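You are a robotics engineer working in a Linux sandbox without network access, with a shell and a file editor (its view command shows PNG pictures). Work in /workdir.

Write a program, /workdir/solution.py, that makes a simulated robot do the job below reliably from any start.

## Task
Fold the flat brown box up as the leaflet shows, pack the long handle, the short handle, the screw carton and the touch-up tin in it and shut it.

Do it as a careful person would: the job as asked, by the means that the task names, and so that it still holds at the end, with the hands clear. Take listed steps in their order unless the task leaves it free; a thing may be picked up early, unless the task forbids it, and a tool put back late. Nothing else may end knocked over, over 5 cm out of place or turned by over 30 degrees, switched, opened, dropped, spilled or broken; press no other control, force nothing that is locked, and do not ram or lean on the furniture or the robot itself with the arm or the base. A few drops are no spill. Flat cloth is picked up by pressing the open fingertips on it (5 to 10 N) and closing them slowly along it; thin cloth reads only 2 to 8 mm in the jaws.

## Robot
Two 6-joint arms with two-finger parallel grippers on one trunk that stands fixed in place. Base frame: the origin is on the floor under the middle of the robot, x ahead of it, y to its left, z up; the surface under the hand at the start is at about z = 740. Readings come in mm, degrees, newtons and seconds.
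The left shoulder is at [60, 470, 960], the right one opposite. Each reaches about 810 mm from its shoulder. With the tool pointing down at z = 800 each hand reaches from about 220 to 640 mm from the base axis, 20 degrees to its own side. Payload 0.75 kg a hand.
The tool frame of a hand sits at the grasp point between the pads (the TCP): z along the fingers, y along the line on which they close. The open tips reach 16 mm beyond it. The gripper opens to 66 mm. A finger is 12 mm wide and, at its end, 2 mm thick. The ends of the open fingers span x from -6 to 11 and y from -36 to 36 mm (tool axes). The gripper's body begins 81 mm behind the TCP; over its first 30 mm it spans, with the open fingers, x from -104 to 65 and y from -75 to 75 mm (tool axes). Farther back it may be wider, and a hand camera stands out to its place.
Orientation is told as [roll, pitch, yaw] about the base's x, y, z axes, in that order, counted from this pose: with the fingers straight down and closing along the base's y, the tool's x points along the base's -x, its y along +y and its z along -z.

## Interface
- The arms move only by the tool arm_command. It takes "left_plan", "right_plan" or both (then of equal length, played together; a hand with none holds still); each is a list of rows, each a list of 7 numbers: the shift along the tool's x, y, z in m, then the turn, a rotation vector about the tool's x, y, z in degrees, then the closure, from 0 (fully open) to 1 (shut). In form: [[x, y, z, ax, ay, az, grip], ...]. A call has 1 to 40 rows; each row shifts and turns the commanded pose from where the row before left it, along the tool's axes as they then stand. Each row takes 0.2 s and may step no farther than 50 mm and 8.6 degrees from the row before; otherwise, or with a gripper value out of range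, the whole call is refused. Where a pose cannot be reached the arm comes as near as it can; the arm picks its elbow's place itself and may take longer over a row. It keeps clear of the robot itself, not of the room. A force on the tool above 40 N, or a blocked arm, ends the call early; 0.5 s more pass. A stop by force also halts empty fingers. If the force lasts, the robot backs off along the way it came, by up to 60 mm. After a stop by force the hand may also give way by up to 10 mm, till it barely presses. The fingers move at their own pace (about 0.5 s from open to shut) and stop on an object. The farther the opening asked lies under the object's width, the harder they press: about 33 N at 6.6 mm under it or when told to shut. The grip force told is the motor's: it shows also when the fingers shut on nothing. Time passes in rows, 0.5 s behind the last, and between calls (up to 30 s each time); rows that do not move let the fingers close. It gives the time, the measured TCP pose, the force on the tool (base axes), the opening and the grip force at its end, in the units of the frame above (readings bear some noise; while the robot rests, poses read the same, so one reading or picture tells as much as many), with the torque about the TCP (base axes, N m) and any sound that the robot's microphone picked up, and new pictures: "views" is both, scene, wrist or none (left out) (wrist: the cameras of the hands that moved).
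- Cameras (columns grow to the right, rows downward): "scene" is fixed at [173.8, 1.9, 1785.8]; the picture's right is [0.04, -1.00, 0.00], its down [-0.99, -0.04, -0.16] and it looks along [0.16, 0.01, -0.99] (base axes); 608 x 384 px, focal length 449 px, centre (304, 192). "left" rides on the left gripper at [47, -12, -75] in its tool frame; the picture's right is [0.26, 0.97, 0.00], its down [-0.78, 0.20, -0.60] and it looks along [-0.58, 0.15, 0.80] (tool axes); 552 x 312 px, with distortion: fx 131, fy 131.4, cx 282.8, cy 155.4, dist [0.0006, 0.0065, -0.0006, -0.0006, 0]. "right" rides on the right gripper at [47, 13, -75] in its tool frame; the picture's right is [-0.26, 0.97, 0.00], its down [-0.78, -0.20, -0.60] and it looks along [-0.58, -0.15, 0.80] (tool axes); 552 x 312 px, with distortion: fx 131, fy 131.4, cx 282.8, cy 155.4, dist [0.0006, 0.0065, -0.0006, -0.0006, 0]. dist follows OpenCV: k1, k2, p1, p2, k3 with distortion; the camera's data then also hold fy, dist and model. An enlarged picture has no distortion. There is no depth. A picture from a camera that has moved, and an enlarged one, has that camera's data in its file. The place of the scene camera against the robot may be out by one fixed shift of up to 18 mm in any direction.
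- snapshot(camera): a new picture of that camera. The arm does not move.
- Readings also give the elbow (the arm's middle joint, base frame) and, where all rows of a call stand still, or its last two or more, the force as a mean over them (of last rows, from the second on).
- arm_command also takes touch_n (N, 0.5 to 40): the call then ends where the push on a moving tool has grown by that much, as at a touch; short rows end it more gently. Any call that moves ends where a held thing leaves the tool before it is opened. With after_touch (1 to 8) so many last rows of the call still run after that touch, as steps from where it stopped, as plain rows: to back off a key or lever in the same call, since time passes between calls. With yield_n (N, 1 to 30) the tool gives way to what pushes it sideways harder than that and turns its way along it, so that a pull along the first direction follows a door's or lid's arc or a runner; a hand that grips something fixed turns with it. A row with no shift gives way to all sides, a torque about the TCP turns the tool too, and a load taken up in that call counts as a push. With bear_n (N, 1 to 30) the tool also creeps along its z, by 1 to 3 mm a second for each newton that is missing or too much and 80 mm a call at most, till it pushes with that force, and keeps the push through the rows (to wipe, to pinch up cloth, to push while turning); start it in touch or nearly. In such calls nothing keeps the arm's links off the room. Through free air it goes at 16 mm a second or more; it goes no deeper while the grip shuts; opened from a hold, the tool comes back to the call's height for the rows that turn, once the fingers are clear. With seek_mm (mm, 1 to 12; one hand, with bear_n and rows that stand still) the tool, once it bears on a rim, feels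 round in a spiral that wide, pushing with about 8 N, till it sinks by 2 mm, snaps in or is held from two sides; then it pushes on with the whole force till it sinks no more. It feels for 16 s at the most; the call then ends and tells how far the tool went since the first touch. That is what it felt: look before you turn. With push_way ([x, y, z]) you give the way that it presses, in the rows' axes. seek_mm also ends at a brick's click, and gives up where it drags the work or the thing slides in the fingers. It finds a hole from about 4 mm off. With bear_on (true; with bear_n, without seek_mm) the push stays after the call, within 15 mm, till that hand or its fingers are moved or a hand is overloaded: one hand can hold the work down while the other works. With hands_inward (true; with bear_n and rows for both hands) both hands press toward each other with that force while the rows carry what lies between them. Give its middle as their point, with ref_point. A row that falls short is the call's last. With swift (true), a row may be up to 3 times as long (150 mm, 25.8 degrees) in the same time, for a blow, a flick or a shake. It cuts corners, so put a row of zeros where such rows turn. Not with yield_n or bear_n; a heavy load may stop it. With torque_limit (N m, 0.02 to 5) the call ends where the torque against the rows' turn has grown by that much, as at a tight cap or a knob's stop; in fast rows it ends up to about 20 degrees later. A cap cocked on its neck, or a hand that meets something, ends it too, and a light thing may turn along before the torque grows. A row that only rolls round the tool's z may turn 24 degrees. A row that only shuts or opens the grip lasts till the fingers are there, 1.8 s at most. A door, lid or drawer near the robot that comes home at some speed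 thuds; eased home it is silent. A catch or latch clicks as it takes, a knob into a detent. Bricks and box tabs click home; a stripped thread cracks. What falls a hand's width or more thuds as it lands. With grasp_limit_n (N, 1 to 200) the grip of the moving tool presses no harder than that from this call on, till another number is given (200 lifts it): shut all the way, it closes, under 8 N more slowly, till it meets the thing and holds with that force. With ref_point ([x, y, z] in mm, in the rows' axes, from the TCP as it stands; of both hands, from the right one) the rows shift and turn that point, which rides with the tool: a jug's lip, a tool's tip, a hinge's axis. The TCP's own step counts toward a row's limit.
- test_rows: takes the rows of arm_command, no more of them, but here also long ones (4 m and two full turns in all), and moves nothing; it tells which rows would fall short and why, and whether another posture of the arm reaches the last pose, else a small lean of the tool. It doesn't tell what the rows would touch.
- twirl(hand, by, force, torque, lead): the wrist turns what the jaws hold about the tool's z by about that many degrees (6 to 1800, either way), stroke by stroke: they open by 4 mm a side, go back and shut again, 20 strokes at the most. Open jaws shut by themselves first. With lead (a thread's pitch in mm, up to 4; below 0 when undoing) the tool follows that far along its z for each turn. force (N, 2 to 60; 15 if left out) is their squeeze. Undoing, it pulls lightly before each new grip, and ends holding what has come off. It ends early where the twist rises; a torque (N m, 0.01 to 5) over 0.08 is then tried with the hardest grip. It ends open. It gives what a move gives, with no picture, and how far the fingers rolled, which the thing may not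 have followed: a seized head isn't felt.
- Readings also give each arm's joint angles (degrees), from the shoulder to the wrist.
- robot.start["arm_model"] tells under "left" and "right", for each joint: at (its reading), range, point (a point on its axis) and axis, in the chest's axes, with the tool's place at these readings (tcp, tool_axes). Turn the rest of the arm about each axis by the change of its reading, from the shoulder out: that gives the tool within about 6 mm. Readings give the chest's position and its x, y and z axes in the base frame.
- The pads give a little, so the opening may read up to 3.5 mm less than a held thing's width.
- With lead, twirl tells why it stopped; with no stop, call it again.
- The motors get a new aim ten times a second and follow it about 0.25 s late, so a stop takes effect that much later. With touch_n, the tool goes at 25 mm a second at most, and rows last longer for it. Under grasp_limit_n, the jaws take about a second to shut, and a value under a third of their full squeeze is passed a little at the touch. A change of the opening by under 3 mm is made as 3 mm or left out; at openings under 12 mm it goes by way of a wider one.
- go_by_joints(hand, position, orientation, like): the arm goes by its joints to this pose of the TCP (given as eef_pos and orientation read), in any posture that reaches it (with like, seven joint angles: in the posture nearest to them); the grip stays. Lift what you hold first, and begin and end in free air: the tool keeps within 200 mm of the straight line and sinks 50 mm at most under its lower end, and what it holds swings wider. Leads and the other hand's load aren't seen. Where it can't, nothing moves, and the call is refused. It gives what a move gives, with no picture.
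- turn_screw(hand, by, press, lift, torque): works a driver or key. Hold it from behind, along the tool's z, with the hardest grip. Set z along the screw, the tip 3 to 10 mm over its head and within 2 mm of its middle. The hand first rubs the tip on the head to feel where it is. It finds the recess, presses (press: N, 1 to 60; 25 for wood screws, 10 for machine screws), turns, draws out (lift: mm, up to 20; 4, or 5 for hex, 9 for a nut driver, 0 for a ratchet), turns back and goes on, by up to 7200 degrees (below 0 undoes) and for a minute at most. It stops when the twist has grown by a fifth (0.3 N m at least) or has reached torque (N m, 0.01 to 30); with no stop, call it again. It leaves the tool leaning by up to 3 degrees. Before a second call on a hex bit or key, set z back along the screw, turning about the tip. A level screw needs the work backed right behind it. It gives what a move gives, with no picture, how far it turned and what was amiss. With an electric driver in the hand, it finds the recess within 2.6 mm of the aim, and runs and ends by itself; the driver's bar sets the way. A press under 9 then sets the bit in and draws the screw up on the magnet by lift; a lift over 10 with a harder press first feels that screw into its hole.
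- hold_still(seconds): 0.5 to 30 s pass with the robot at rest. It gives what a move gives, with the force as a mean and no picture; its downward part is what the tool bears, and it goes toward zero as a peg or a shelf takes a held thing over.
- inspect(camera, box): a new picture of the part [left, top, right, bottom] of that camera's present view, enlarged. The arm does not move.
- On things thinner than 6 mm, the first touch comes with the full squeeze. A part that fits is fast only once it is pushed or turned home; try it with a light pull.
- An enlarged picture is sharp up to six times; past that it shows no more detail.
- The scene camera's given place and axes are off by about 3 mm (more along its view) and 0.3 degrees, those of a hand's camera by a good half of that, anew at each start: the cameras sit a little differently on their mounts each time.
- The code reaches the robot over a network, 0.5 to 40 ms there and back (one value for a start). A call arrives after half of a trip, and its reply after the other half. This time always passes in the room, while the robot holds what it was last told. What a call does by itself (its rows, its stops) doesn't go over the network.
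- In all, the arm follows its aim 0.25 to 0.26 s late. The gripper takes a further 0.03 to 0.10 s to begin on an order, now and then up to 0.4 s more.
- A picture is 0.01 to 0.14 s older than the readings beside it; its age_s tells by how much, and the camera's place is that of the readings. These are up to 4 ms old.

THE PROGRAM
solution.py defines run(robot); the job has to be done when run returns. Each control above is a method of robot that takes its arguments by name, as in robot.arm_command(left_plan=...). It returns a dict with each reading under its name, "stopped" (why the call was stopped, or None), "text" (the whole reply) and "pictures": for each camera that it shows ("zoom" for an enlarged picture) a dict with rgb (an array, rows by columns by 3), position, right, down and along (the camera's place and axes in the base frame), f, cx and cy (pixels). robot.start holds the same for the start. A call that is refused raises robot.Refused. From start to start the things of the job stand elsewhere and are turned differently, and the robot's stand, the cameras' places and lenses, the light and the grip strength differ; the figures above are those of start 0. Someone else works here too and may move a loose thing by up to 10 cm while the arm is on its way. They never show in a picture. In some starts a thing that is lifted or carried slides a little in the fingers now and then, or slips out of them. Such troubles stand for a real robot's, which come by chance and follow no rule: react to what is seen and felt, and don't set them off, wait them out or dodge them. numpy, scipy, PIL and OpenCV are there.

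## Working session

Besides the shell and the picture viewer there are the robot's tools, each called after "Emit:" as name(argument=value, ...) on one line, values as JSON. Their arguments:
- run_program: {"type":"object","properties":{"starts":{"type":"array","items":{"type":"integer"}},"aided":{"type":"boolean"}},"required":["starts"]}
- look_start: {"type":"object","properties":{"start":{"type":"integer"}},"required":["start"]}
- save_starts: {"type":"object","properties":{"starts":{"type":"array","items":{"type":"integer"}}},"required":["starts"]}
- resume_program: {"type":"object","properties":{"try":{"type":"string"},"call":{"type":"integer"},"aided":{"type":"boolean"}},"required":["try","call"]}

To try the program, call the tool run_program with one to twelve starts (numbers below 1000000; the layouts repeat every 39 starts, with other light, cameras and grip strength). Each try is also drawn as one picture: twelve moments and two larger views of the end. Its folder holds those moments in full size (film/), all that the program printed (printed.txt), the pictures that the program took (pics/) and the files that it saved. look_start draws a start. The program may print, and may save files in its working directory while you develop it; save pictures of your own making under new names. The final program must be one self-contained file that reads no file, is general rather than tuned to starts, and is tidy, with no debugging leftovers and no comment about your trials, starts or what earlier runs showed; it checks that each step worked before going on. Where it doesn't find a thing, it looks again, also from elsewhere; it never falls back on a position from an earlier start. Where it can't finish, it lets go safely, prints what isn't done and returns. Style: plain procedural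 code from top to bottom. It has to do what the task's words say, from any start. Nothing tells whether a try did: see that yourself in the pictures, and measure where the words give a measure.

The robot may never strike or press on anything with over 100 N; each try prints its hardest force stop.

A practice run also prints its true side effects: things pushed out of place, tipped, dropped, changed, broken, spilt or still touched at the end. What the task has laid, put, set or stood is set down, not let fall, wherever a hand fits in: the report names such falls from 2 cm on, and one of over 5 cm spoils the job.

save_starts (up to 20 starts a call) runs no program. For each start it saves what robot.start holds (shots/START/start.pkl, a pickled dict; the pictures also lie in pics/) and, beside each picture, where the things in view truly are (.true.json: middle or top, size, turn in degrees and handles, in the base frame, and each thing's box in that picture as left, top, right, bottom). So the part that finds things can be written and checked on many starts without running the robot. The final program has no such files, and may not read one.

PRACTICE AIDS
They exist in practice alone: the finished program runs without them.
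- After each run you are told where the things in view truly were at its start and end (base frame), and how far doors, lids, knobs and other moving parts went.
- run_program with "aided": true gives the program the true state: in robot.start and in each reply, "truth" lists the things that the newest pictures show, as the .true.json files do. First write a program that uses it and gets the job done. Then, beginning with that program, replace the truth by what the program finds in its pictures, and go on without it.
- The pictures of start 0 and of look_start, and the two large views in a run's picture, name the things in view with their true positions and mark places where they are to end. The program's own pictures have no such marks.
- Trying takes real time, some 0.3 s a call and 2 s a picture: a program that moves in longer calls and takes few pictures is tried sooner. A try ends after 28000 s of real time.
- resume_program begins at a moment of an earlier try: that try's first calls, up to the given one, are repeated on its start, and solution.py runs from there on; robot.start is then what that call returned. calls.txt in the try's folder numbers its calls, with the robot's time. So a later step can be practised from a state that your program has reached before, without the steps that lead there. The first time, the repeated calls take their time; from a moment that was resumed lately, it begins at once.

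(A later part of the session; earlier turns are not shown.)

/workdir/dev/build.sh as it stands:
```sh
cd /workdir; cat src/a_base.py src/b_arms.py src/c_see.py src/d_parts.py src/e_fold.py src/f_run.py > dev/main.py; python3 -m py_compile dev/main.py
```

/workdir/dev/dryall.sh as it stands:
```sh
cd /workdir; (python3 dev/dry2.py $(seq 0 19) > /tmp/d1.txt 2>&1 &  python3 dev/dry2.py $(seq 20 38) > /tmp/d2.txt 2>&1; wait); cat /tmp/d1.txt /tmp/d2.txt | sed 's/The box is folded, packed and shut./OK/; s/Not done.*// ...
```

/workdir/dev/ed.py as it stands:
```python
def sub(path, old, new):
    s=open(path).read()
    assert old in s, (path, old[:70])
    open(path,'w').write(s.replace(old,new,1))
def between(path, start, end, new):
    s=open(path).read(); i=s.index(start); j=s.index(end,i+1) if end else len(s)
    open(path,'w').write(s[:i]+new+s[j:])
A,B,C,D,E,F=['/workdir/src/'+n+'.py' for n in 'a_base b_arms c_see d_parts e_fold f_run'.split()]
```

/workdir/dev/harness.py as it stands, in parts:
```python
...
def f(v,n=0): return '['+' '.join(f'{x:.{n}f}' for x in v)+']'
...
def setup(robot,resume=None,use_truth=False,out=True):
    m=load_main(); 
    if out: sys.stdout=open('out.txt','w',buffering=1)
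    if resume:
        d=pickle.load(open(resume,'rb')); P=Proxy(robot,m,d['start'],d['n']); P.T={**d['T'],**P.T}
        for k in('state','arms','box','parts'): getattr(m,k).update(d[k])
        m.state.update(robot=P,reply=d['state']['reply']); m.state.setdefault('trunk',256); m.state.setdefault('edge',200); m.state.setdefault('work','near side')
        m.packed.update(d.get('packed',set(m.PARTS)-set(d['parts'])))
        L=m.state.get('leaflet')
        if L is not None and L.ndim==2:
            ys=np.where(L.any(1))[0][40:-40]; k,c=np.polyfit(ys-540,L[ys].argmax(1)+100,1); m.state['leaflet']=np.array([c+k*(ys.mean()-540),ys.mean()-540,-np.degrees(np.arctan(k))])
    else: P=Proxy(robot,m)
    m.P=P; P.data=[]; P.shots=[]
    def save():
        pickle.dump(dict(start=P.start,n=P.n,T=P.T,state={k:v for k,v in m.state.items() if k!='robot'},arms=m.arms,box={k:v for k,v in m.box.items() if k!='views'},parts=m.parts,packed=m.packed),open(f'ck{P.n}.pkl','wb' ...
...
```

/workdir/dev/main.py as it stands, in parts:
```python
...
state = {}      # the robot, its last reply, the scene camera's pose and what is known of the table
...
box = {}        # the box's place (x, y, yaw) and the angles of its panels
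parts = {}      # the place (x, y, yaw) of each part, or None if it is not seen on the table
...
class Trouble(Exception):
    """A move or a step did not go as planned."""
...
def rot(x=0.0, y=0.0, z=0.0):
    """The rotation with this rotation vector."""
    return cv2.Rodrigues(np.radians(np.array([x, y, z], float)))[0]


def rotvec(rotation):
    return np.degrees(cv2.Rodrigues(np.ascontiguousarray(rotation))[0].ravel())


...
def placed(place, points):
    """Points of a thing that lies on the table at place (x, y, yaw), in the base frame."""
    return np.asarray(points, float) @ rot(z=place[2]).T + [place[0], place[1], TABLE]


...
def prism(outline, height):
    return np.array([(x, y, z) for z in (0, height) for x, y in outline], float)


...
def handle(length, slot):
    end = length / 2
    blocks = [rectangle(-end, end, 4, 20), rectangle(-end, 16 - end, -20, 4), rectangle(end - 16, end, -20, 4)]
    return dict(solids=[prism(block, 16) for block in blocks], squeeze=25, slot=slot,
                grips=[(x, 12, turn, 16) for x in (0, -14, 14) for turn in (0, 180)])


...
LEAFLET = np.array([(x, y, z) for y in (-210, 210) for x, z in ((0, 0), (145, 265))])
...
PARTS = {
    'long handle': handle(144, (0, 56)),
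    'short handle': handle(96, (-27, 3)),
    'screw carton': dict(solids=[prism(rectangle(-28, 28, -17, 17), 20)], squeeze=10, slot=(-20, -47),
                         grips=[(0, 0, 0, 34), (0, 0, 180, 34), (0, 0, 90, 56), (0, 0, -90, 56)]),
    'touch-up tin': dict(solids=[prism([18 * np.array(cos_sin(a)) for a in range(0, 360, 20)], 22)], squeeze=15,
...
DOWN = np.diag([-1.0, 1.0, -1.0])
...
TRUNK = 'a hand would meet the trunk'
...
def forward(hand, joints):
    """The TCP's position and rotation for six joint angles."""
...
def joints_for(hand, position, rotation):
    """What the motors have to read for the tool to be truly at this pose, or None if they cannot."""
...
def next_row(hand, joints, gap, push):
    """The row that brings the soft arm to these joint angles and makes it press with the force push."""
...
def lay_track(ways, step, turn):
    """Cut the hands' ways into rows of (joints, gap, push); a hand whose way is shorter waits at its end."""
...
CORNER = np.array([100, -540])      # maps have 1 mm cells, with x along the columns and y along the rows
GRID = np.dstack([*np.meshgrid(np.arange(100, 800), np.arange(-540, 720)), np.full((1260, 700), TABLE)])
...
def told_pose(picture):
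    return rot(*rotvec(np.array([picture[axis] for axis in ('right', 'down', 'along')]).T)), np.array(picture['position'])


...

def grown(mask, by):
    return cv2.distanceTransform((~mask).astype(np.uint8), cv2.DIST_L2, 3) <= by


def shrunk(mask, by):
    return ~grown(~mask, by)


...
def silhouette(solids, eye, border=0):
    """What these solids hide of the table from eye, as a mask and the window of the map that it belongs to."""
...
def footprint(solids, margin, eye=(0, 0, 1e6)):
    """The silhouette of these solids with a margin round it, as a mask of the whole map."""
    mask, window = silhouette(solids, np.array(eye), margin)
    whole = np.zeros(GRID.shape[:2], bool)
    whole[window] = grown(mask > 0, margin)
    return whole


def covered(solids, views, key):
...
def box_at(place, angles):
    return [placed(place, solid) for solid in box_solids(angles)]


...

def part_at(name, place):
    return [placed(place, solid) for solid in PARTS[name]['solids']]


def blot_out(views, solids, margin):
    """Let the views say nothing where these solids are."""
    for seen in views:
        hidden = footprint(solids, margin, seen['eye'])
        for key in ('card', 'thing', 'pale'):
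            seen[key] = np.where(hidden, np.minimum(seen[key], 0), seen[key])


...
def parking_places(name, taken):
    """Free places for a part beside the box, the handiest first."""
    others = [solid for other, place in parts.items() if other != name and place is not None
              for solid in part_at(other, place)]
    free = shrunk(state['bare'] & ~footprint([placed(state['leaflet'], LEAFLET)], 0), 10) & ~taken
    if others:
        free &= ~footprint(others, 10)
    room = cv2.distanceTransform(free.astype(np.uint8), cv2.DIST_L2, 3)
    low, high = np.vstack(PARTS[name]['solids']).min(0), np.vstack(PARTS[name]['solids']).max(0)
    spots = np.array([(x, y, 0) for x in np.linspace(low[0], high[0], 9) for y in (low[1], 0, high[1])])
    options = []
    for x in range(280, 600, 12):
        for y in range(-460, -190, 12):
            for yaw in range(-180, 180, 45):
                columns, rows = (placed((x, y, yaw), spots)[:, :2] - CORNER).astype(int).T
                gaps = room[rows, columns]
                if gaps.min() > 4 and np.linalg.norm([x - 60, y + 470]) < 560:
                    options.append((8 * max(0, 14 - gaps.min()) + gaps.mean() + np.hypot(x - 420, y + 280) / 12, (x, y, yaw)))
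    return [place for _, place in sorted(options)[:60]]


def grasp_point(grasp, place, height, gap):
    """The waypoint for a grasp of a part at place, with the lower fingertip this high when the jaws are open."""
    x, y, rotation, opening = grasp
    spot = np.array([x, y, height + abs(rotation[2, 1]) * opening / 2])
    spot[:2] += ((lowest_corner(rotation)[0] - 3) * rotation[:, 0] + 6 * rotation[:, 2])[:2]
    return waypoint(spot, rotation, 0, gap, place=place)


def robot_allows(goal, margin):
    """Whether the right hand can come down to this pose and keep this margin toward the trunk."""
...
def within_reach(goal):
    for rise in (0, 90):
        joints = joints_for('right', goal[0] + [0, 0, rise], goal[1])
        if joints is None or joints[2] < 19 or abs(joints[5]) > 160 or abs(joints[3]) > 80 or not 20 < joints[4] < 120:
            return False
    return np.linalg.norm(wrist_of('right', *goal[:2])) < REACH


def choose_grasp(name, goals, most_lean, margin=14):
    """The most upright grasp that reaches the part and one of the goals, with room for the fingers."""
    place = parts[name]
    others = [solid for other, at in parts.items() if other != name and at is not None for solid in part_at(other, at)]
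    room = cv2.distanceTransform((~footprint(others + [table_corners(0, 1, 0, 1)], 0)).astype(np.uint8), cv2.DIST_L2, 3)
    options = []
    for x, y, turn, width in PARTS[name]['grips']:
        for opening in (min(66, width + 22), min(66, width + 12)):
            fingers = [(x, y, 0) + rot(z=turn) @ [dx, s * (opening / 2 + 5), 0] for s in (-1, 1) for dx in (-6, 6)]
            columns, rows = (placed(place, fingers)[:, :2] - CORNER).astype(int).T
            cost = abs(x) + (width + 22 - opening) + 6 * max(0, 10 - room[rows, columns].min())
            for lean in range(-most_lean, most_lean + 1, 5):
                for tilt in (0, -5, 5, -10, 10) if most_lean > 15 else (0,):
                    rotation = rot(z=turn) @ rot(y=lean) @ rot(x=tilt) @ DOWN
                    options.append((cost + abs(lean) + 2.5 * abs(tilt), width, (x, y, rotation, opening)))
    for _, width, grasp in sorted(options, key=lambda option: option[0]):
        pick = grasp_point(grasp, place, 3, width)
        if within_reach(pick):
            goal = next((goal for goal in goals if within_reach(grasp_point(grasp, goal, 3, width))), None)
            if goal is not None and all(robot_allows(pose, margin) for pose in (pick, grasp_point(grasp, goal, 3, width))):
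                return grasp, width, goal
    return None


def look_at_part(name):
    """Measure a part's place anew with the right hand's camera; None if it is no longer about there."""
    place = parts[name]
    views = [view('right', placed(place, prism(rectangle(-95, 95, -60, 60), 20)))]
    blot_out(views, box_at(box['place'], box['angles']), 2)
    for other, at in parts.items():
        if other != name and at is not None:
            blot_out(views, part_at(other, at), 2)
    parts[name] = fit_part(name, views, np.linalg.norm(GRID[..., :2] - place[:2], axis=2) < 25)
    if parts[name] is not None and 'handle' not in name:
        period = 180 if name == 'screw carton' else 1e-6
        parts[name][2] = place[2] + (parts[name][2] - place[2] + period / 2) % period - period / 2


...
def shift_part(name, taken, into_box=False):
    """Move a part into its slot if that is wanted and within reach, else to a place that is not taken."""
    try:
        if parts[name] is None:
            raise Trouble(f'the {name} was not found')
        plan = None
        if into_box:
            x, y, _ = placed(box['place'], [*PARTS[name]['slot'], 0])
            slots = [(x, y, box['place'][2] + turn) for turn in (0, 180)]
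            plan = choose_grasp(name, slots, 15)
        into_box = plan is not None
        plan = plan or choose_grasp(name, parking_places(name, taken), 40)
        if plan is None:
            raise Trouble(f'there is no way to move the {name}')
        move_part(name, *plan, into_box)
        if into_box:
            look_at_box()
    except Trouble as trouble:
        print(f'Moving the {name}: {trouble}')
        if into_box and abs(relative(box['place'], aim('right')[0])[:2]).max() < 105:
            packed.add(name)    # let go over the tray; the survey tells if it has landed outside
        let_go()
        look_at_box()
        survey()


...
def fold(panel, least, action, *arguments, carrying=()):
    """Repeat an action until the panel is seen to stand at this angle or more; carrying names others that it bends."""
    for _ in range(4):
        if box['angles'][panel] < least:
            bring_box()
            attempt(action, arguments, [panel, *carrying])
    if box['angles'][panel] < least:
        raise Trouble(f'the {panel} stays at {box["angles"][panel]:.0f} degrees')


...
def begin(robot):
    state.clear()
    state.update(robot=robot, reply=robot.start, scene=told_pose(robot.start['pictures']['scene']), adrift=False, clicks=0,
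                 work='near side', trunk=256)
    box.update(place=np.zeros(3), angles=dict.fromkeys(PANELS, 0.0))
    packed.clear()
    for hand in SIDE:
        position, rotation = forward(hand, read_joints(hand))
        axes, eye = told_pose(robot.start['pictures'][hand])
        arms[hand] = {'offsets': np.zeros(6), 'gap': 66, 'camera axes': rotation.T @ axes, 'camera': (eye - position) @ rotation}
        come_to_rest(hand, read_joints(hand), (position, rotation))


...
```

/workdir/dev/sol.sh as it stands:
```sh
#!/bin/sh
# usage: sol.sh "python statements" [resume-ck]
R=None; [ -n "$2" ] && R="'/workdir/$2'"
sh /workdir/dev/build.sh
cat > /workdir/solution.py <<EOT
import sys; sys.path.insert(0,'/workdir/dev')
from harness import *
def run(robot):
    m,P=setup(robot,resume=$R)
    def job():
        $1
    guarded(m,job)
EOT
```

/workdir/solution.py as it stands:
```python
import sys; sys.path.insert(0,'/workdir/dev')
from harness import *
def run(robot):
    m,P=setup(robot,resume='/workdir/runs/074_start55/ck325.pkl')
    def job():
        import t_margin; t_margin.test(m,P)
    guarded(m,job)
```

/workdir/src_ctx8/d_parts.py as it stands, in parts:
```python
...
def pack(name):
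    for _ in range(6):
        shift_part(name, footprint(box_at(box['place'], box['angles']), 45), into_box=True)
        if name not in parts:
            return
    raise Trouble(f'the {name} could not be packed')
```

Emit:
resume_program(try="074_start55", call=325, aided=true)

```text
start 55: the program ran to its end; ended at 806 s after 843 calls; force stops 0; side effects: none; picture: runs/075_start55/film.png
truly, at the start (base frame, mm): flat brown box middle [434.0, 152.0, 741.0], turned -10.0 degrees; long handle middle [465.0, -144.0, 748.0], turned -118.0 degrees; flat brown box inside top [435.0, 154.0, 743.0], turned -10.0 degrees; short handle middle [222.0, -222.0, 748.0], turned -90.0 degrees; screw carton middle [366.0, -347.0, 750.0], turned -125.0 degrees; touch-up tin middle [563.0, -168.0, 751.0], turned 94.0 degrees; flat brown box front wall middle [414.0, 38.0, 741.0], turned to -0.0 degrees (shut 90.0, open 0.0); flat brown box wall top middle [409.0, 11.0, 741.0], turned to -0.0 degrees (shut 90.0, open 0.0); flat brown box inner wall middle [404.0, -15.0, 741.0], turned to 0.0 degrees (shut 90.0, open 0.0); flat brown box left front ear middle [290.0, 59.0, 741.0], turned to -0.0 degrees (shut 90.0, open 0.0); flat brown box left side middle [311.0, 175.0, 741.0], turned to 0.0 degrees (shut 90.0, open 0.0); flat brown box right front ear middle [537.0, 14.0, 741.0], turned to -0.0 degrees (shut 90.0, open 0.0); flat brown box right side middle [558.0, 130.0, 741.0], turned to 0.0 degrees (shut 90.0, open 0.0); flat brown box back wall middle [455.0, 266.0, 741.0], turned to -0.0 degrees (shut 90.0, open 0.0); flat brown box left back ear middle [331.0, 288.0, 741.0], turned to 0.0 degrees (shut 90.0, open 0.0); packed carton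 middle [715.0, -352.0, 890.0], turned -95.0 degrees
truly, at the end (base frame, mm): flat brown box middle [396.0, -41.0, 741.0], turned -1.0 degrees; long handle middle [430.0, -220.0, 748.0], turned -179.0 degrees; flat brown box inside top [396.0, -39.0, 743.0], turned -1.0 degrees; short handle middle [222.0, -222.0, 748.0], turned -90.0 degrees; screw carton middle [366.0, -347.0, 750.0], turned -125.0 degrees; touch-up tin middle [563.0, -168.0, 751.0], turned 94.0 degrees; flat brown box lid flap middle [404.0, 279.0, 762.0], turned to 67.6 degrees (shut 90.0, open 0.0); flat brown box wall top middle [394.0, -130.0, 790.0], turned to 88.8 degrees (shut 90.0, open 0.0); flat brown box left lid wing middle [306.0, 191.0, 762.0], turned to 95.4 degrees (shut 90.0, open 0.0); flat brown box lid middle [401.0, 185.0, 744.0], turned to -1.2 degrees (shut 90.0, open 0.0); flat brown box right lid wing middle [496.0, 186.0, 762.0], turned to 98.1 degrees (shut 90.0, open 0.0); flat brown box front wall middle [393.0, -133.0, 766.0], turned to 89.4 degrees (shut 90.0, open 0.0); flat brown box right front ear middle [466.0, -131.0, 766.0], turned to 89.6 degrees (shut 90.0, open 0.0); flat brown box inner wall middle [394.0, -126.0, 766.0], turned to 90.4 degrees (shut 90.0, open 0.0); flat brown box left front ear middle [322.0, -128.0, 765.0], turned to 89.6 degrees (shut 90.0, open 0.0); flat brown box back wall middle [399.0, 75.0, 742.0], turned to 1.7 degrees (shut 90.0, open 0.0)
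truly, parts that move: flat brown box front wall turns from 90 (shut) to 0 (open) degrees: -0 at the start, -0 to 91.2 on the way, 89.4 at the end; flat brown box wall top turns from 90 (shut) to 0 (open) degrees: -0 at the start, -0 to 96.8 on the way, 88.8 at the end; flat brown box inner wall turns from 90 (shut) to 0 (open) degrees: 0 at the start, 0 to 109.1 on the way, 90.4 at the end; flat brown box left front ear turns from 90 (shut) to 0 (open) degrees: -0 at the start, -32.1 to 160.2 on the way, 89.6 at the end; flat brown box left side turns from 90 (shut) to 0 (open) degrees: 0 at the start, 0 to 149.7 on the way, 91.6 at the end; flat brown box right front ear turns from 90 (shut) to 0 (open) degrees: -0 at the start, -28 to 149.5 on the way, 89.6 at the end; flat brown box right side turns from 90 (shut) to 0 (open) degrees: 0 at the start, 0 to 147 on the way, 89.2 at the end; flat brown box back wall turns from 90 (shut) to 0 (open) degrees: -0 at the start, -1.4 to 20.6 on the way, 1.7 at the end
```

```bash
cd /workdir && cat runs/075_start55/out.txt | cut -c1-300; sed -n '330,333p' runs/075_start55/calls.txt | cut -c1-600
```

```text
#! short handle (222, -222, -90)  m8 z[0 0] o38(2) m14 z[0 0] o38(2) m22 z[0 0] o38(2) || m8 z[0 0] o38(2) m14 z[0 0] o38(2) m22 z[0 0] o38(2) ||
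#! short handle (222, -222, 90)  m8 z[0 0] o38(3) m14 z[0 0] o38(3) m22 z[0 0] o38(3) || m8 z[0 0] o38(3) m14 z[0 0] o38(3) m22 z[0 0] o38(3) ||
#! long handle (227, -133, 15)  m8 z[-10 -3] o38(11) m14 z[-14 -4] o38(19) m22 z[-10 -3] o38(47) || m8 z[-10 -3] o38(11) m14 z[-14 -4] o38(23) m22 z[-19 -5] o38(47) ||
#! short handle (230, -184, 162)  m8 z[-9 3] o38(8) m14 z[-9 3] o38(12) m22 z[-14 5] o38(23) || m8 z[-9 3] o38(8) m14 z[-9 3] o38(12) m22 z[-14 5] o38(27) ||
#! screw carton (224, -145, -151)  m8 None(52) || m8 z[-17 -9] o56(45) m14 z[-21 -12] o56(77) m22 z[-29 -16] o56(163) ||
#! screw carton (235, -69, -8)  m8 z[0 0] o56(3) m14 z[0 0] o56(3) m22 z[-5 1] o56(6) || m8 z[0 0] o56(3) m14 z[0 0] o56(3) m22 z[-5 1] o56(6) ||
#! long handle (246, -39, -84)  m8 None(84) || m8 z[-5 -1] o38(14) m14 z[-5 -1] o38(14) m22 z[-5 4] o38(32) ||
#! touch-up tin (215, -100, 0)  m8 z[0 0] o58(10) m14 z[0 0] o58(10) m22 z[0 0] o58(10) || m8 z[0 0] o58(10) m14 z[0 0] o58(10) m22 z[0 0] o58(10) ||
330 785.2 s test_rows
331 785.2 s test_rows
332 785.3 s test_rows
333 785.3 s test_rows
```

```bash
cd /workdir && sed -n '334,346p' runs/074_start55/calls.txt | cut -c1-400; grep -n "^34[0-9] \|^339 " runs/074_start55/out.txt | cut -c1-400; cat > dev/t_margin.py <<'EOF'
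def test(m,P):
    import numpy as np
    from harness import f
    name='short handle'
    x,y,_=m.placed(m.box['place'],[*m.PARTS[name]['slot'],0]); slots=[(x,y,m.box['place'][2]+t) for t in (0,180)]
    tr=P.r.test_rows
    def t2(**k):
        r=tr(**k); print('#!',np.round(k['right_plan'],3).tolist(),r['text']); return r
    P.test_rows=t2
    g,w,goal=m.choose_grasp(name,slots,15,14); place=m.parts[name]
    print('#!',g,goal,place)
    hover=m.grasp_point(g,place,80,66)
    m.go(right=[hover,hover],turn=8)
    pick=m.grasp_point(g,place,3,38)
    print('#! joints',m.joints_for('right',*pick[:2]),m.forward('right',m.joints_for('right',*pick[:2])))
    m.robot_allows(pick,4);m.robot_allows(pick,14)
    import copy; a=copy.deepcopy(m.arms['right'])
    track=m.lay_track({'right':[m.grasp_point(g,place,h,38) for h in (35,22,10,3,2)]},12,6)
    rows=[m.next_row('right',*p['right']) for p in track]
    t2(right_plan=rows); t2(right_plan=[r[:6]+[0] for r in rows]); t2(right_plan=[r[:6]+[1] for r in rows])
    print('#!',P.arm_command(right_plan=rows,views='both')['text'])
EOF
ls runs/074_start55/ck3*; sh dev/sol.sh "import t_margin; t_margin.test(m,P)" runs/074_start55/ck338.pkl
```

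```text
334 809.7 s arm_command
335 812.6 s arm_command
336 812.7 s inspect
337 812.9 s inspect
338 813.0 s inspect
339 813.9 s test_rows
340 813.9 s test_rows
341 822.3 s arm_command
342 822.3 s inspect
343 825.2 s arm_command
344 826.2 s arm_command
345 827.5 s arm_command
346 828.9 s arm_command
271:341 move_part  l[-10 330 244]e[1 -1 6]F[1 0 -0]g66 R[-157 -184 95]e[-0 1 -1]F[1 1 4]g66 
275:344 let_go  l[-10 330 244]e[-0 -0 0]F[2 1 0]g66 R[-159 -184 70]e[-0 -0 -0]F[1 1 3]g38 
276:345 let_go  l[-10 330 244]e[-0 -0 0]F[1 0 0]g66 R[-162 -187 94]e[-3 -3 -6]F[-0 -2 -6]g38 
277:346 let_go  l[-10 330 244]e[-0 -0 0]F[1 0 0]g66 R[-162 -186 124]e[-3 -2 -6]F[0 0 -6]g38 
278:347 let_go  l[-10 329 244]e[-0 -0 0]F[2 -1 -0]g66 R[-162 -186 165]e[-3 -2 -5]F[1 -1 -6]g38 
279:348 stand_back  L[-11 332 238]e[-0 1 0]F[-5 1 -1]g66 R[4 -174 230]e[-1 -1 -8]F[-8 -4 -1]g65 
280:349 swing  l[-11 332 238]e[-0 1 -0]F[-1 1 2]g66 r[5 -174 230]e[-1 -1 -7]F[-8 -2 -0]g65 
runs/074_start55/ck301.pkl
runs/074_start55/ck313.pkl
runs/074_start55/ck32.pkl
runs/074_start55/ck320.pkl
runs/074_start55/ck325.pkl
runs/074_start55/ck338.pkl
runs/074_start55/ck354.pkl
runs/074_start55/ck359.pkl
runs/074_start55/ck375.pkl
runs/074_start55/ck380.pkl
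runs/074_start55/ck396.pkl
```

Emit:
resume_program(try="074_start55", call=338, aided=true)

```text
start 55: the program ran to its end; ended at 824 s after 9 calls; force stops 0; side effects: none; picture: runs/076_start55/film.png
truly, at the start (base frame, mm): flat brown box middle [434.0, 152.0, 741.0], turned -10.0 degrees; long handle middle [465.0, -144.0, 748.0], turned -118.0 degrees; flat brown box inside top [435.0, 154.0, 743.0], turned -10.0 degrees; short handle middle [222.0, -222.0, 748.0], turned -90.0 degrees; screw carton middle [366.0, -347.0, 750.0], turned -125.0 degrees; touch-up tin middle [563.0, -168.0, 751.0], turned 94.0 degrees; flat brown box front wall middle [414.0, 38.0, 741.0], turned to -0.0 degrees (shut 90.0, open 0.0); flat brown box wall top middle [409.0, 11.0, 741.0], turned to -0.0 degrees (shut 90.0, open 0.0); flat brown box inner wall middle [404.0, -15.0, 741.0], turned to 0.0 degrees (shut 90.0, open 0.0); flat brown box left front ear middle [290.0, 59.0, 741.0], turned to -0.0 degrees (shut 90.0, open 0.0); flat brown box left side middle [311.0, 175.0, 741.0], turned to 0.0 degrees (shut 90.0, open 0.0); flat brown box right front ear middle [537.0, 14.0, 741.0], turned to -0.0 degrees (shut 90.0, open 0.0); flat brown box right side middle [558.0, 130.0, 741.0], turned to 0.0 degrees (shut 90.0, open 0.0); flat brown box back wall middle [455.0, 266.0, 741.0], turned to -0.0 degrees (shut 90.0, open 0.0); flat brown box left back ear middle [331.0, 288.0, 741.0], turned to 0.0 degrees (shut 90.0, open 0.0); packed carton middle [715.0, -352.0, 890.0], turned -95.0 degrees
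truly, at the end (base frame, mm): flat brown box middle [396.0, -41.0, 741.0], turned -1.0 degrees; long handle middle [394.0, 16.0, 751.0], turned 179.0 degrees; flat brown box inside top [396.0, -39.0, 743.0], turned -1.0 degrees; short handle middle [222.0, -222.0, 748.0], turned -90.0 degrees; screw carton middle [366.0, -347.0, 750.0], turned -125.0 degrees; touch-up tin middle [563.0, -168.0, 751.0], turned 94.0 degrees; flat brown box front wall middle [393.0, -133.0, 766.0], turned to 89.4 degrees (shut 90.0, open 0.0); flat brown box wall top middle [394.0, -130.0, 790.0], turned to 88.8 degrees (shut 90.0, open 0.0); flat brown box inner wall middle [394.0, -126.0, 766.0], turned to 90.4 degrees (shut 90.0, open 0.0); flat brown box left side middle [295.0, -39.0, 766.0], turned to 91.6 degrees (shut 90.0, open 0.0); flat brown box lid flap middle [404.0, 279.0, 762.0], turned to 67.6 degrees (shut 90.0, open 0.0); flat brown box left lid wing middle [306.0, 191.0, 762.0], turned to 95.4 degrees (shut 90.0, open 0.0); flat brown box lid middle [401.0, 185.0, 744.0], turned to -1.2 degrees (shut 90.0, open 0.0); flat brown box right lid wing middle [496.0, 186.0, 762.0], turned to 98.1 degrees (shut 90.0, open 0.0); flat brown box left back ear middle [324.0, 46.0, 765.0], turned to 96.6 degrees (shut 90.0, open 0.0); flat brown box right side middle [498.0, -44.0, 766.0], turned to 89.2 degrees (shut 90.0, open 0.0)
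truly, parts that move: flat brown box front wall turns from 90 (shut) to 0 (open) degrees: -0 at the start, -0 to 89.4 on the way, 89.4 at the end; flat brown box wall top turns from 90 (shut) to 0 (open) degrees: -0 at the start, -0 to 88.8 on the way, 88.8 at the end; flat brown box inner wall turns from 90 (shut) to 0 (open) degrees: 0 at the start, 0 to 90.4 on the way, 90.4 at the end; flat brown box left front ear turns from 90 (shut) to 0 (open) degrees: -0 at the start, -0 to -0 on the way, -0 at the end; flat brown box left side turns from 90 (shut) to 0 (open) degrees: 0 at the start, 0 to 91.6 on the way, 91.6 at the end; flat brown box right front ear turns from 90 (shut) to 0 (open) degrees: -0 at the start, -0 to -0 on the way, -0 at the end; flat brown box right side turns from 90 (shut) to 0 (open) degrees: 0 at the start, 0 to 89.2 on the way, 89.2 at the end; flat brown box back wall turns from 90 (shut) to 0 (open) degrees: -0 at the start, -0 to 1.7 on the way, 1.7 at the end
```

```bash
cd /workdir && cat runs/076_start55/out.txt | cut -c1-200,700-1100 | head -70
```

```text
#! [[0.093, 0.177, 0.108, -56.015, -5.75, -170.875, 0.0], [-0.003, -0.015, 0.086, 0.0, 0.0, 0.0, 0.0]] right hand would fall short: row 1, 2 (row 1: joint 6 at its end (1 is at the shoulder); short by
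#! [[-0.058, 0.044, 0.239, 25.016, 31.356, 87.705, 0.0], [0.014, -0.004, 0.086, 0.0, 0.0, 0.0, 0.0]] every row is in reach
#! (0, 12, array([[-1.,  0.,  0.],
       [ 0.,  1.,  0.],
       [ 0.,  0., -1.]]), 38) (np.float64(370.11261338660347), np.float64(-43.36819100138295), np.float64(-1.875)) [ 222.6 -224.1  -90.5]
339  l[-10 330 244]e[1 -1 6]F[2 -0 1]g66 R[-157 -184 95]e[-1 1 -1]F[2 1 4]g66 F=89 T=89 I=90 nfe=90 nS=92 ffe=90 fS=89 B=2 nbe=97 nW=95 P=68 fW=98 fbe=95
#! joints [ 54.7  19.  132.3   1.6  26.4 142.7] (array([ 234.7, -218.8,  761.3]), array([[-0.,  1.,  0.],
       [ 1.,  0.,  0.],
       [ 0.,  0., -1.]]))
#! [[-0.0, 0.002, -0.004, -0.24, -0.363, 0.158, 0.0], [-0.003, -0.005, 0.086, 0.0, 0.0, 0.0, 0.0]] right hand would fall short: row 2 (row 2: the arm would meet the robot's body; short by 52.0 mm and 
#! [[-0.0, 0.002, -0.004, -0.24, -0.363, 0.158, 0.0], [-0.003, -0.015, 0.086, 0.0, 0.0, 0.0, 0.0]] right hand would fall short: row 2 (row 2: the arm would meet the robot's body; short by 60.0 mm and 
#! [[-0.001, 0.0, 0.011, -0.047, -0.025, 0.044, 0.106], [-0.001, 0.0, 0.011, -0.048, -0.026, 0.042, 0.212], [-0.001, 0.0, 0.011, -0.049, -0.026, 0.039, 0.318], [-0.001, 0.0, 0.011, -0.05, -0.027, 0.03 the base axes)
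#! [[-0.001, 0.0, 0.011, -0.047, -0.025, 0.044, 0.0], [-0.001, 0.0, 0.011, -0.048, -0.026, 0.042, 0.0], [-0.001, 0.0, 0.011, -0.049, -0.026, 0.039, 0.0], [-0.001, 0.0, 0.011, -0.05, -0.027, 0.037, 0.0
#! [[-0.001, 0.0, 0.011, -0.047, -0.025, 0.044, 1.0], [-0.001, 0.0, 0.011, -0.048, -0.026, 0.042, 1.0], [-0.001, 0.0, 0.011, -0.049, -0.026, 0.039, 1.0], [-0.001, 0.0, 0.011, -0.05, -0.027, 0.037, 1.0
#! 340  l[-10 330 244]e[1 -1 6]F[2 0 0]g66 R[-158 -184 37]e[-1 1 19]F[1 2 4]g38  right hand out of reach, approached as far as the arm can: row 7 (row 7: the arm would meet the robot's body; short by 
#! clock: 823.6
left_eef_pos: [393.7, 286.3, 986.2]
left_orientation: [-0.1, -31.2, -90.8]
left_ft_force: [2.4, 0.0, 0.0]
left_torque: [0.01, 0.08, -0.06]
left_finger_gap: 65.7
left_grasp_force: 0.0
left_joint angles: [13.4, 0.6, 0.0, 109.2, 33.4, 66.7, -90.0]
left_elbow: [121.1, 455.0, 1259.0]
right_eef_pos: [233.0, -217.3, 779.7]
right_orientation: [0.7, 2.4, -89.2]
right_ft_force: [1.0, 2.2, 4.5]
right_torque: [-0.18, 0.1, 0.02]
right_finger_gap: 37.9
right_grasp_force: 0.1
right_joint angles: [55.0, 15.6, 0.0, 132.2, 1.8, 29.8, 142.7]
right_elbow: [139.0, -357.0, 1233.1]
right hand out of reach, approached as far as the arm can: row 7 (row 7: the arm would meet the robot's body; short by 9.0 mm and 0.0 degrees)
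right joints allow a turn about the tool's z of: [30.0, -320.0]
chest position: [-0.0, 0.0, 959.9]
chest axes: [[1.0, 0.0, 0.0], [0.0, 1.0, 0.0], [0.0, 0.0, 1.0]]
```

```bash
cd /workdir && cat > /tmp/e1.py <<'EOF'
from ed import *
between(D,"def robot_allows(","def within_reach(",'''def robot_allows(goal, margin):
    """Whether the right hand can come down to this pose and keep this margin toward the trunk."""
    now, above = arms['right']['joints'], joints_for('right', goal[0] + [0, 0, 90], goal[1])
    poses = [arms['right']['command'], forward('right', (now + above) / 2), forward('right', above)]
    poses.append((poses[-1][0] - [margin, 0, 96], poses[-1][1]))
    rows = [[*(end - start) @ axes / 1000, *rotvec(axes.T @ rotation), 0]
            for (start, axes), (end, rotation) in zip(poses, poses[1:])]
    return 'fall short' not in state['robot'].test_rows(right_plan=np.array(rows).tolist())['text']


''')
EOF
PYTHONPATH=dev python3 /tmp/e1.py; cat > dev/t_margin.py <<'EOF'
def test(m,P):
    import numpy as np
    from harness import f
    for k in m.parts: m.parts[k]=None
    for name,place in (('short handle',(222,-222,-90)),('short handle',(222,-222,90)),('long handle',(227,-133,15)),('short handle',(230,-184,162)),('screw carton',(224,-145,-151)),('screw carton',(235,-69,-8)),('long handle',(246,-39,-84)),('touch-up tin',(215,-100,0)),('short handle',(238,-406,-68)),('long handle',(520,-200,30))):
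        m.parts[name]=np.array(place,float)
        x,y,_=m.placed(m.box['place'],[*m.PARTS[name]['slot'],0]); slots=[(x,y,m.box['place'][2]+t) for t in (0,180)]
        t=''
        for goals,lean in ((slots,15),([(420,-300,a) for a in range(-180,180,45)],40)):
            for margin in (8,14):
                n=P.n; r=m.choose_grasp(name,goals,lean,margin)
                if r is None: t+=f' m{margin} None({P.n-n})'; break
                R=m.rot(z=place[2])@r[0][2]; t+=f" m{margin} z{f(R[:2,2]*57)} x{f(R[:2,0],1)} o{r[0][3]}({P.n-n})"
            t+=' ||'
        print('#!',name,place,t); m.parts[name]=None
EOF
sh dev/sol.sh "import t_margin; t_margin.test(m,P)" runs/074_start55/ck338.pkl
```

```text
(no output)
```

Emit:
resume_program(try="074_start55", call=338, aided=false)

```text
start 55: the program ran to its end; ended at 860 s after 1912 calls; force stops 0; side effects: none; picture: runs/077_start55/film.png
truly, at the start (base frame, mm): flat brown box middle [434.0, 152.0, 741.0], turned -10.0 degrees; long handle middle [465.0, -144.0, 748.0], turned -118.0 degrees; flat brown box inside top [435.0, 154.0, 743.0], turned -10.0 degrees; short handle middle [222.0, -222.0, 748.0], turned -90.0 degrees; screw carton middle [366.0, -347.0, 750.0], turned -125.0 degrees; touch-up tin middle [563.0, -168.0, 751.0], turned 94.0 degrees; flat brown box front wall middle [414.0, 38.0, 741.0], turned to -0.0 degrees (shut 90.0, open 0.0); flat brown box wall top middle [409.0, 11.0, 741.0], turned to -0.0 degrees (shut 90.0, open 0.0); flat brown box inner wall middle [404.0, -15.0, 741.0], turned to 0.0 degrees (shut 90.0, open 0.0); flat brown box left front ear middle [290.0, 59.0, 741.0], turned to -0.0 degrees (shut 90.0, open 0.0); flat brown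 box left side middle [311.0, 175.0, 741.0], turned to 0.0 degrees (shut 90.0, open 0.0); flat brown box right front ear middle [537.0, 14.0, 741.0], turned to -0.0 degrees (shut 90.0, open 0.0); flat brown box right side middle [558.0, 130.0, 741.0], turned to 0.0 degrees (shut 90.0, open 0.0); flat brown box back wall middle [455.0, 266.0, 741.0], turned to -0.0 degrees (shut 90.0, open 0.0); flat brown box left back ear middle [331.0, 288.0, 741.0], turned to 0.0 degrees (shut 90.0, open 0.0); packed carton middle [715.0, -352.0, 890.0], turned -95.0 degrees
truly, at the end (base frame, mm): flat brown box middle [396.0, -41.0, 741.0], turned -1.0 degrees; long handle middle [394.0, 16.0, 751.0], turned 179.0 degrees; flat brown box inside top [396.0, -39.0, 743.0], turned -1.0 degrees; short handle middle [222.0, -222.0, 748.0], turned -90.0 degrees; screw carton middle [366.0, -347.0, 750.0], turned -125.0 degrees; touch-up tin middle [563.0, -168.0, 751.0], turned 94.0 degrees; flat brown box wall top middle [394.0, -130.0, 790.0], turned to 88.8 degrees (shut 90.0, open 0.0); flat brown box lid flap middle [404.0, 279.0, 762.0], turned to 67.6 degrees (shut 90.0, open 0.0); flat brown box front wall middle [393.0, -133.0, 766.0], turned to 89.4 degrees (shut 90.0, open 0.0); flat brown box inner wall middle [394.0, -126.0, 766.0], turned to 90.4 degrees (shut 90.0, open 0.0); flat brown box left lid wing middle [306.0, 191.0, 762.0], turned to 95.4 degrees (shut 90.0, open 0.0); flat brown box lid middle [401.0, 185.0, 744.0], turned to -1.2 degrees (shut 90.0, open 0.0); flat brown box right lid wing middle [496.0, 186.0, 762.0], turned to 98.1 degrees (shut 90.0, open 0.0); flat brown box right side middle [498.0, -44.0, 766.0], turned to 89.2 degrees (shut 90.0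, open 0.0); flat brown box left side middle [295.0, -39.0, 766.0], turned to 91.6 degrees (shut 90.0, open 0.0); flat brown box back wall middle [399.0, 75.0, 742.0], turned to 1.7 degrees (shut 90.0, open 0.0)
truly, parts that move: flat brown box front wall turns from 90 (shut) to 0 (open) degrees: -0 at the start, -0 to 89.4 on the way, 89.4 at the end; flat brown box wall top turns from 90 (shut) to 0 (open) degrees: -0 at the start, -0 to 88.8 on the way, 88.8 at the end; flat brown box inner wall turns from 90 (shut) to 0 (open) degrees: 0 at the start, 0 to 90.4 on the way, 90.4 at the end; flat brown box left front ear turns from 90 (shut) to 0 (open) degrees: -0 at the start, -0 to -0 on the way, -0 at the end; flat brown box left side turns from 90 (shut) to 0 (open) degrees: 0 at the start, 0 to 91.6 on the way, 91.6 at the end; flat brown box right front ear turns from 90 (shut) to 0 (open) degrees: -0 at the start, -0 to -0 on the way, -0 at the end; flat brown box right side turns from 90 (shut) to 0 (open) degrees: 0 at the start, 0 to 89.2 on the way, 89.2 at the end; flat brown box back wall turns from 90 (shut) to 0 (open) degrees: -0 at the start, -0 to 1.7 on the way, 1.7 at the end
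```

```bash
cd /workdir && cat runs/077_start55/out.txt | cut -c1-300 | head -70
```

```text
#! short handle (222, -222, -90)  m8 None(58) || m8 z[-10 10] x[-0.0 1.0] o38(133) m14 None(546) ||
#! short handle (222, -222, 90)  m8 None(52) || m8 None(476) ||
#! long handle (227, -133, 15)  m8 z[-10 -3] x[-1.0 -0.3] o38(9) m14 z[-14 -4] x[-0.9 -0.2] o38(19) || m8 z[-10 -3] x[-1.0 -0.3] o38(9) m14 z[-14 -4] x[-0.9 -0.2] o38(23) ||
#! short handle (230, -184, 162)  m8 z[-9 3] x[0.9 -0.3] o38(8) m14 z[-9 3] x[-0.9 0.3] o38(12) || m8 z[-9 3] x[0.9 -0.3] o38(8) m14 z[-9 3] x[-0.9 0.3] o38(12) ||
#! screw carton (224, -145, -151)  m8 None(52) || m8 z[-17 -9] x[-0.8 -0.5] o56(45) m14 z[-25 -14] x[-0.8 -0.4] o56(121) ||
#! screw carton (235, -69, -8)  m8 z[0 0] x[1.0 -0.1] o56(3) m14 z[0 0] x[1.0 -0.1] o56(3) || m8 z[0 0] x[1.0 -0.1] o56(3) m14 z[0 0] x[1.0 -0.1] o56(3) ||
#! long handle (246, -39, -84)  m8 None(84) || m8 z[-5 -1] x[-0.1 1.0] o38(14) m14 z[-5 -1] x[-0.1 1.0] o38(14) ||
#! touch-up tin (215, -100, 0)  m8 z[-10 0] x[-1.0 0.0] o58(36) m14 z[-10 0] x[-1.0 0.0] o58(36) || m8 z[-10 0] x[-1.0 0.0] o58(36) m14 z[-10 0] x[-1.0 0.0] o58(36) ||
#! short handle (238, -406, -68)  m8 z[-6 14] x[-0.4 0.9] o38(3) m14 None(28) || m8 z[-6 14] x[-0.4 0.9] o38(5) m14 z[-8 7] x[-0.4 0.9] o38(17) ||
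#! long handle (520, -200, 30)  m8 z[0 0] x[-0.9 -0.5] o38(2) m14 z[0 0] x[-0.9 -0.5] o38(2) || m8 z[0 0] x[-0.9 -0.5] o38(2) m14 z[0 0] x[-0.9 -0.5] o38(2) ||
```

```bash
cd /workdir && cat > /tmp/e1.py <<'EOF'
from ed import *
sub(A,'''    return dict(solids=[prism(block, 16) for block in blocks], squeeze=25, slot=slot,
                grips=[(x, 12, turn, 16) for x in (0, -14, 14) for turn in (0, 180)])''','''    by_bar = [(x, 12, turn, 16) for x in (0, -14, 14) for turn in (0, 180)]
    by_post = [(x, -10, turn, 16) for x in (8 - end, end - 8) for turn in (90, -90)]
    return dict(solids=[prism(block, 16) for block in blocks], squeeze=25, slot=slot, grips=by_bar + by_post)''')
between(D,"def choose_grasp(","def look_at_part(",'''def choose_grasp(name, goals, into_box):
    """The most upright grasp that reaches the part and one of the goals, with room for the fingers.

    Into the box a part goes held by its middle and nearly upright; to be moved on the table it may be held askew.
    """
    place, margin = parts[name], (10, 18, 4)[state['balks'] % 3]
    room = distance_to(footprint(other_parts(name), 0))
    postures = [(lean, 0) for lean in range(-15, 16, 5)]
    if not into_box:
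        postures = [(lean, tilt) for lean in range(-40, 41, 5) for tilt in (0, -5, 5, -10, 10)]
    options = []
    for x, y, turn, width in PARTS[name]['grips']:
        for opening in (min(66, width + 22), min(66, width + 12)) if abs(x) < 20 or not into_box else ():
            fingers = [(x, y, 0) + rot(z=turn) @ [dx, s * (opening / 2 + 5), 0] for s in (-1, 1) for dx in (-6, 6)]
            columns, rows = (placed(place, fingers)[:, :2] - CORNER).astype(int).T
            cost = min(abs(x), 25) + (width + 22 - opening) + 6 * max(0, 10 - room[rows, columns].min())
            for lean, tilt in postures:
                rotation = rot(z=turn) @ rot(y=lean) @ rot(x=tilt) @ DOWN
                options.append((cost + abs(lean) + 2.5 * abs(tilt), width, (x, y, rotation, opening)))
    for _, width, grasp in sorted(options, key=lambda option: option[0]):
        pick = grasp_point(grasp, place, 3, width)
        if within_reach(pick):
            goal = next((goal for goal in goals if within_reach(grasp_point(grasp, goal, 3, width))), None)
            if goal is not None and robot_allows(pick, margin) and robot_allows(grasp_point(grasp, goal, 3, width), 4):
                return grasp, width, goal
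    return None


''')
sub(D,"plan = choose_grasp(name, slots, 15)","plan = choose_grasp(name, slots, True)")
sub(D,"parking_places(name, taken), 40)","parking_places(name, taken), False)")
sub(D,'''        if plan is None:
            raise Trouble(f'there is no way to move the {name}')''','''        if plan is None:
            raise Trouble(NO_GRASP)''')
sub(D,'''        print(f'Moving the {name}: {trouble}')
''','''        print(f'Moving the {name}: {trouble}')
        state['balks'] += str(trouble) in (TRUNK, NO_GRASP)
''')
sub(D,'''def part_at(name, place):
    return [placed(place, solid) for solid in PARTS[name]['solids']]
''','''NO_GRASP = 'no grasp is within reach'


def part_at(name, place):
    return [placed(place, solid) for solid in PARTS[name]['solids']]


def other_parts(name):
    return [solid for other, place in parts.items() if other != name and place is not None
            for solid in part_at(other, place)]
''')
sub(D,'''    others = [solid for other, place in parts.items() if other != name and place is not None
              for solid in part_at(other, place)]
    free = shrunk(state['bare'] & ~footprint([placed(state['leaflet'], LEAFLET)], 0), 10) & ~taken
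    if others:
        free &= ~footprint(others, 10)
    room = cv2.distanceTransform(free.astype(np.uint8), cv2.DIST_L2, 3)
''','''    leaflet = placed(state['leaflet'], LEAFLET)
    room = distance_to(taken | grown(~state['bare'], 10) | footprint([leaflet, *other_parts(name)], 10))
''')
sub(D,'''    blot_out(views, box_at(box['place'], box['angles']), 2)
    for other, at in parts.items():
        if other != name and at is not None:
            blot_out(views, part_at(other, at), 2)
''','''    blot_out(views, box_at(box['place'], box['angles']) + other_parts(name), 2)
''')
sub(C,'''def grown(mask, by):
    return cv2.distanceTransform((~mask).astype(np.uint8), cv2.DIST_L2, 3) <= by
''','''def distance_to(mask):
    return cv2.distanceTransform((~mask).astype(np.uint8), cv2.DIST_L2, 3)


def grown(mask, by):
    return distance_to(mask) <= by
''')
sub(C,'''    mask, window = silhouette(solids, np.array(eye), margin)
    whole = np.zeros(GRID.shape[:2], bool)
    whole[window] = grown(mask > 0, margin)
    return whole''','''    whole = np.zeros(GRID.shape[:2], bool)
    if solids:
        mask, window = silhouette(solids, np.array(eye), margin)
        whole[window] = grown(mask > 0, margin)
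    return whole''')
sub(F,'''    state.update(robot=robot, reply=robot.start, scene=told_pose(robot.start['pictures']['scene']), adrift=False, clicks=0,
                 work='near side', trunk=256)''','''    state.update(robot=robot, reply=robot.start, scene=told_pose(robot.start['pictures']['scene']), adrift=False,
                 clicks=0, balks=0, work='near side', trunk=256)''')
sub(F,'''    for _ in range(4):
        if box['angles'][panel] < least:''','''    for _ in range(6):
        if box['angles'][panel] < least:''')
EOF
PYTHONPATH=dev python3 /tmp/e1.py; sed -i "s/m.state.setdefault('edge',200);/m.state.setdefault('edge',200); m.state.setdefault('balks',0);/" dev/harness.py; sh dev/sol.sh "m.pack_parts(); m.shut_box()" runs/074_start55/ck338.pkl
```

```text
(no output)
```

Emit:
resume_program(try="074_start55", call=338, aided=true)

```text
start 55: the program ran to its end; ended at 1069 s after 314 calls; force stops 0; side effects: none; picture: runs/078_start55/film.png
truly, at the start (base frame, mm): flat brown box middle [434.0, 152.0, 741.0], turned -10.0 degrees; long handle middle [465.0, -144.0, 748.0], turned -118.0 degrees; flat brown box inside top [435.0, 154.0, 743.0], turned -10.0 degrees; short handle middle [222.0, -222.0, 748.0], turned -90.0 degrees; screw carton middle [366.0, -347.0, 750.0], turned -125.0 degrees; touch-up tin middle [563.0, -168.0, 751.0], turned 94.0 degrees; flat brown box front wall middle [414.0, 38.0, 741.0], turned to -0.0 degrees (shut 90.0, open 0.0); flat brown box wall top middle [409.0, 11.0, 741.0], turned to -0.0 degrees (shut 90.0, open 0.0); flat brown box inner wall middle [404.0, -15.0, 741.0], turned to 0.0 degrees (shut 90.0, open 0.0); flat brown box left front ear middle [290.0, 59.0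, 741.0], turned to -0.0 degrees (shut 90.0, open 0.0); flat brown box left side middle [311.0, 175.0, 741.0], turned to 0.0 degrees (shut 90.0, open 0.0); flat brown box right front ear middle [537.0, 14.0, 741.0], turned to -0.0 degrees (shut 90.0, open 0.0); flat brown box right side middle [558.0, 130.0, 741.0], turned to 0.0 degrees (shut 90.0, open 0.0); flat brown box back wall middle [455.0, 266.0, 741.0], turned to -0.0 degrees (shut 90.0, open 0.0); flat brown box left back ear middle [331.0, 288.0, 741.0], turned to 0.0 degrees (shut 90.0, open 0.0); packed carton middle [715.0, -352.0, 890.0], turned -95.0 degrees
truly, at the end (base frame, mm): flat brown box middle [395.0, -44.0, 741.0], turned -1.0 degrees; long handle middle [393.0, 15.0, 751.0], turned 179.0 degrees; flat brown box inside top [395.0, -43.0, 743.0], turned -1.0 degrees; screw carton middle [368.0, -91.0, 753.0], turned -1.0 degrees; touch-up tin middle [453.0, -65.0, 754.0], turned 89.0 degrees; flat brown box wall top middle [393.0, -133.0, 790.0], turned to 87.2 degrees (shut 90.0, open 0.0); flat brown box lid flap middle [393.0, -125.0, 770.0], turned to 87.8 degrees (shut 90.0, open 0.0); flat brown box front wall middle [393.0, -136.0, 766.0], turned to 89.4 degrees (shut 90.0, open 0.0); flat brown box inner wall middle [393.0, -129.0, 766.0], turned to 92.0 degrees (shut 90.0, open 0.0); flat brown box lid middle [395.0, -38.0, 790.0], turned to 92.0 degrees (shut 90.0, open 0.0); flat brown box right lid wing middle [489.0, -43.0, 771.0], turned to 98.0 degrees (shut 90.0, open 0.0); flat brown box left lid wing middle [299.0, -39.0, 771.0], turned to 92.8 degrees (shut 90.0, open 0.0); flat brown box right side middle [497.0, -47.0, 766.0], turned to 89.6 degrees (shut 90.0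, open 0.0); flat brown box left side middle [294.0, -42.0, 766.0], turned to 91.6 degrees (shut 90.0, open 0.0); flat brown box back wall middle [397.0, 48.0, 766.0], turned to 87.9 degrees (shut 90.0, open 0.0); flat brown box left back ear middle [323.0, 43.0, 765.0], turned to 95.9 degrees (shut 90.0, open 0.0)
truly, parts that move: flat brown box front wall turns from 90 (shut) to 0 (open) degrees: -0 at the start, -0 to 90.3 on the way, 89.4 at the end; flat brown box wall top turns from 90 (shut) to 0 (open) degrees: -0 at the start, -0 to 88.9 on the way, 87.2 at the end; flat brown box inner wall turns from 90 (shut) to 0 (open) degrees: 0 at the start, 0 to 92.3 on the way, 92 at the end; flat brown box left front ear turns from 90 (shut) to 0 (open) degrees: -0 at the start, -0 to 89.6 on the way, 89.6 at the end; flat brown box left side turns from 90 (shut) to 0 (open) degrees: 0 at the start, 0 to 91.6 on the way, 91.6 at the end; flat brown box right front ear turns from 90 (shut) to 0 (open) degrees: -0 at the start, -0 to 89.6 on the way, 89.6 at the end; flat brown box right side turns from 90 (shut) to 0 (open) degrees: 0 at the start, 0 to 89.6 on the way, 89.6 at the end; flat brown box back wall turns from 90 (shut) to 0 (open) degrees: -0 at the start, -0 to 90.7 on the way, 87.9 at the end
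```

```bash
cd /workdir && python3 dev/sum.py 078; grep move_part runs/078_start55/out.txt | head -8 | cut -c1-200
```

```text
== 078_start55
  343:survey short[222 -224]err[0 -2 0] screw[364 -350]err[-2 -2 1] touch[561 -173]err[-2 -5 0] edge193; 557: short[-2 -1 -1]; 567: short[-3 -6 -1]; 576:move_part ; 580: screw None; 
  #! Moving the screw carton: the screw carton is not where it was
  588:move_part ; 593:survey screw[-3 -3 -2] touch[-2 -5 0] edge194; 597: screw[-3 -4 -1]; 606:move_part ; 610: touch[-2 -8 0]; 619:move_part ; 624:survey edge194; 634:crease_lid B23/22 L-1/0; 652:tuck_flap B88/90 L92/93 P88/88 fW98/90@396,-49,-2;
556 move_part  l[-10 329 244]e[1 -1 6]F[1 0 -0]g66 R[-176 -142 93]e[-1 0 -3]F[2 1 4]g66 
558 move_part  l[-10 329 244]e[1 -1 6]F[1 -1 0]g66 R[-179 -140 17]e[-1 1 -1]F[1 2 4]g38 
559 move_part  l[-10 329 244]e[1 -1 7]F[1 0 -1]g66 R[-180 -142 17]e[-3 -1 -3]F[1 1 1]g16 
560 move_part  l[-10 329 244]e[1 -1 7]F[0 -1 0]g66 R[54 -268 59]e[-2 -0 -2]F[-8 -2 -0]g16 
561 move_part  l[-10 329 245]e[1 -1 7]F[1 -1 -1]g66 R[53 -268 17]e[-2 0 -2]F[2 1 1]g16 
562 move_part  l[-10 329 245]e[1 -2 7]F[0 -0 -0]g66 R[55 -267 104]e[-1 1 -2]F[-1 -1 -6]g25 
565 move_part  l[-10 329 245]e[1 -1 7]F[1 -0 -0]g66 R[11 -251 94]e[-2 0 -2]F[-2 -1 3]g64 
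566 move_part  l[-10 329 245]e[1 -1 7]F[1 -1 -1]g66 R[10 -251 93]e[-3 0 -3]F[2 0 2]g64 
```

```bash
cd /workdir; sh dev/sol.sh "m.run(P)"; sh dev/dryall.sh
```

```text
39
```

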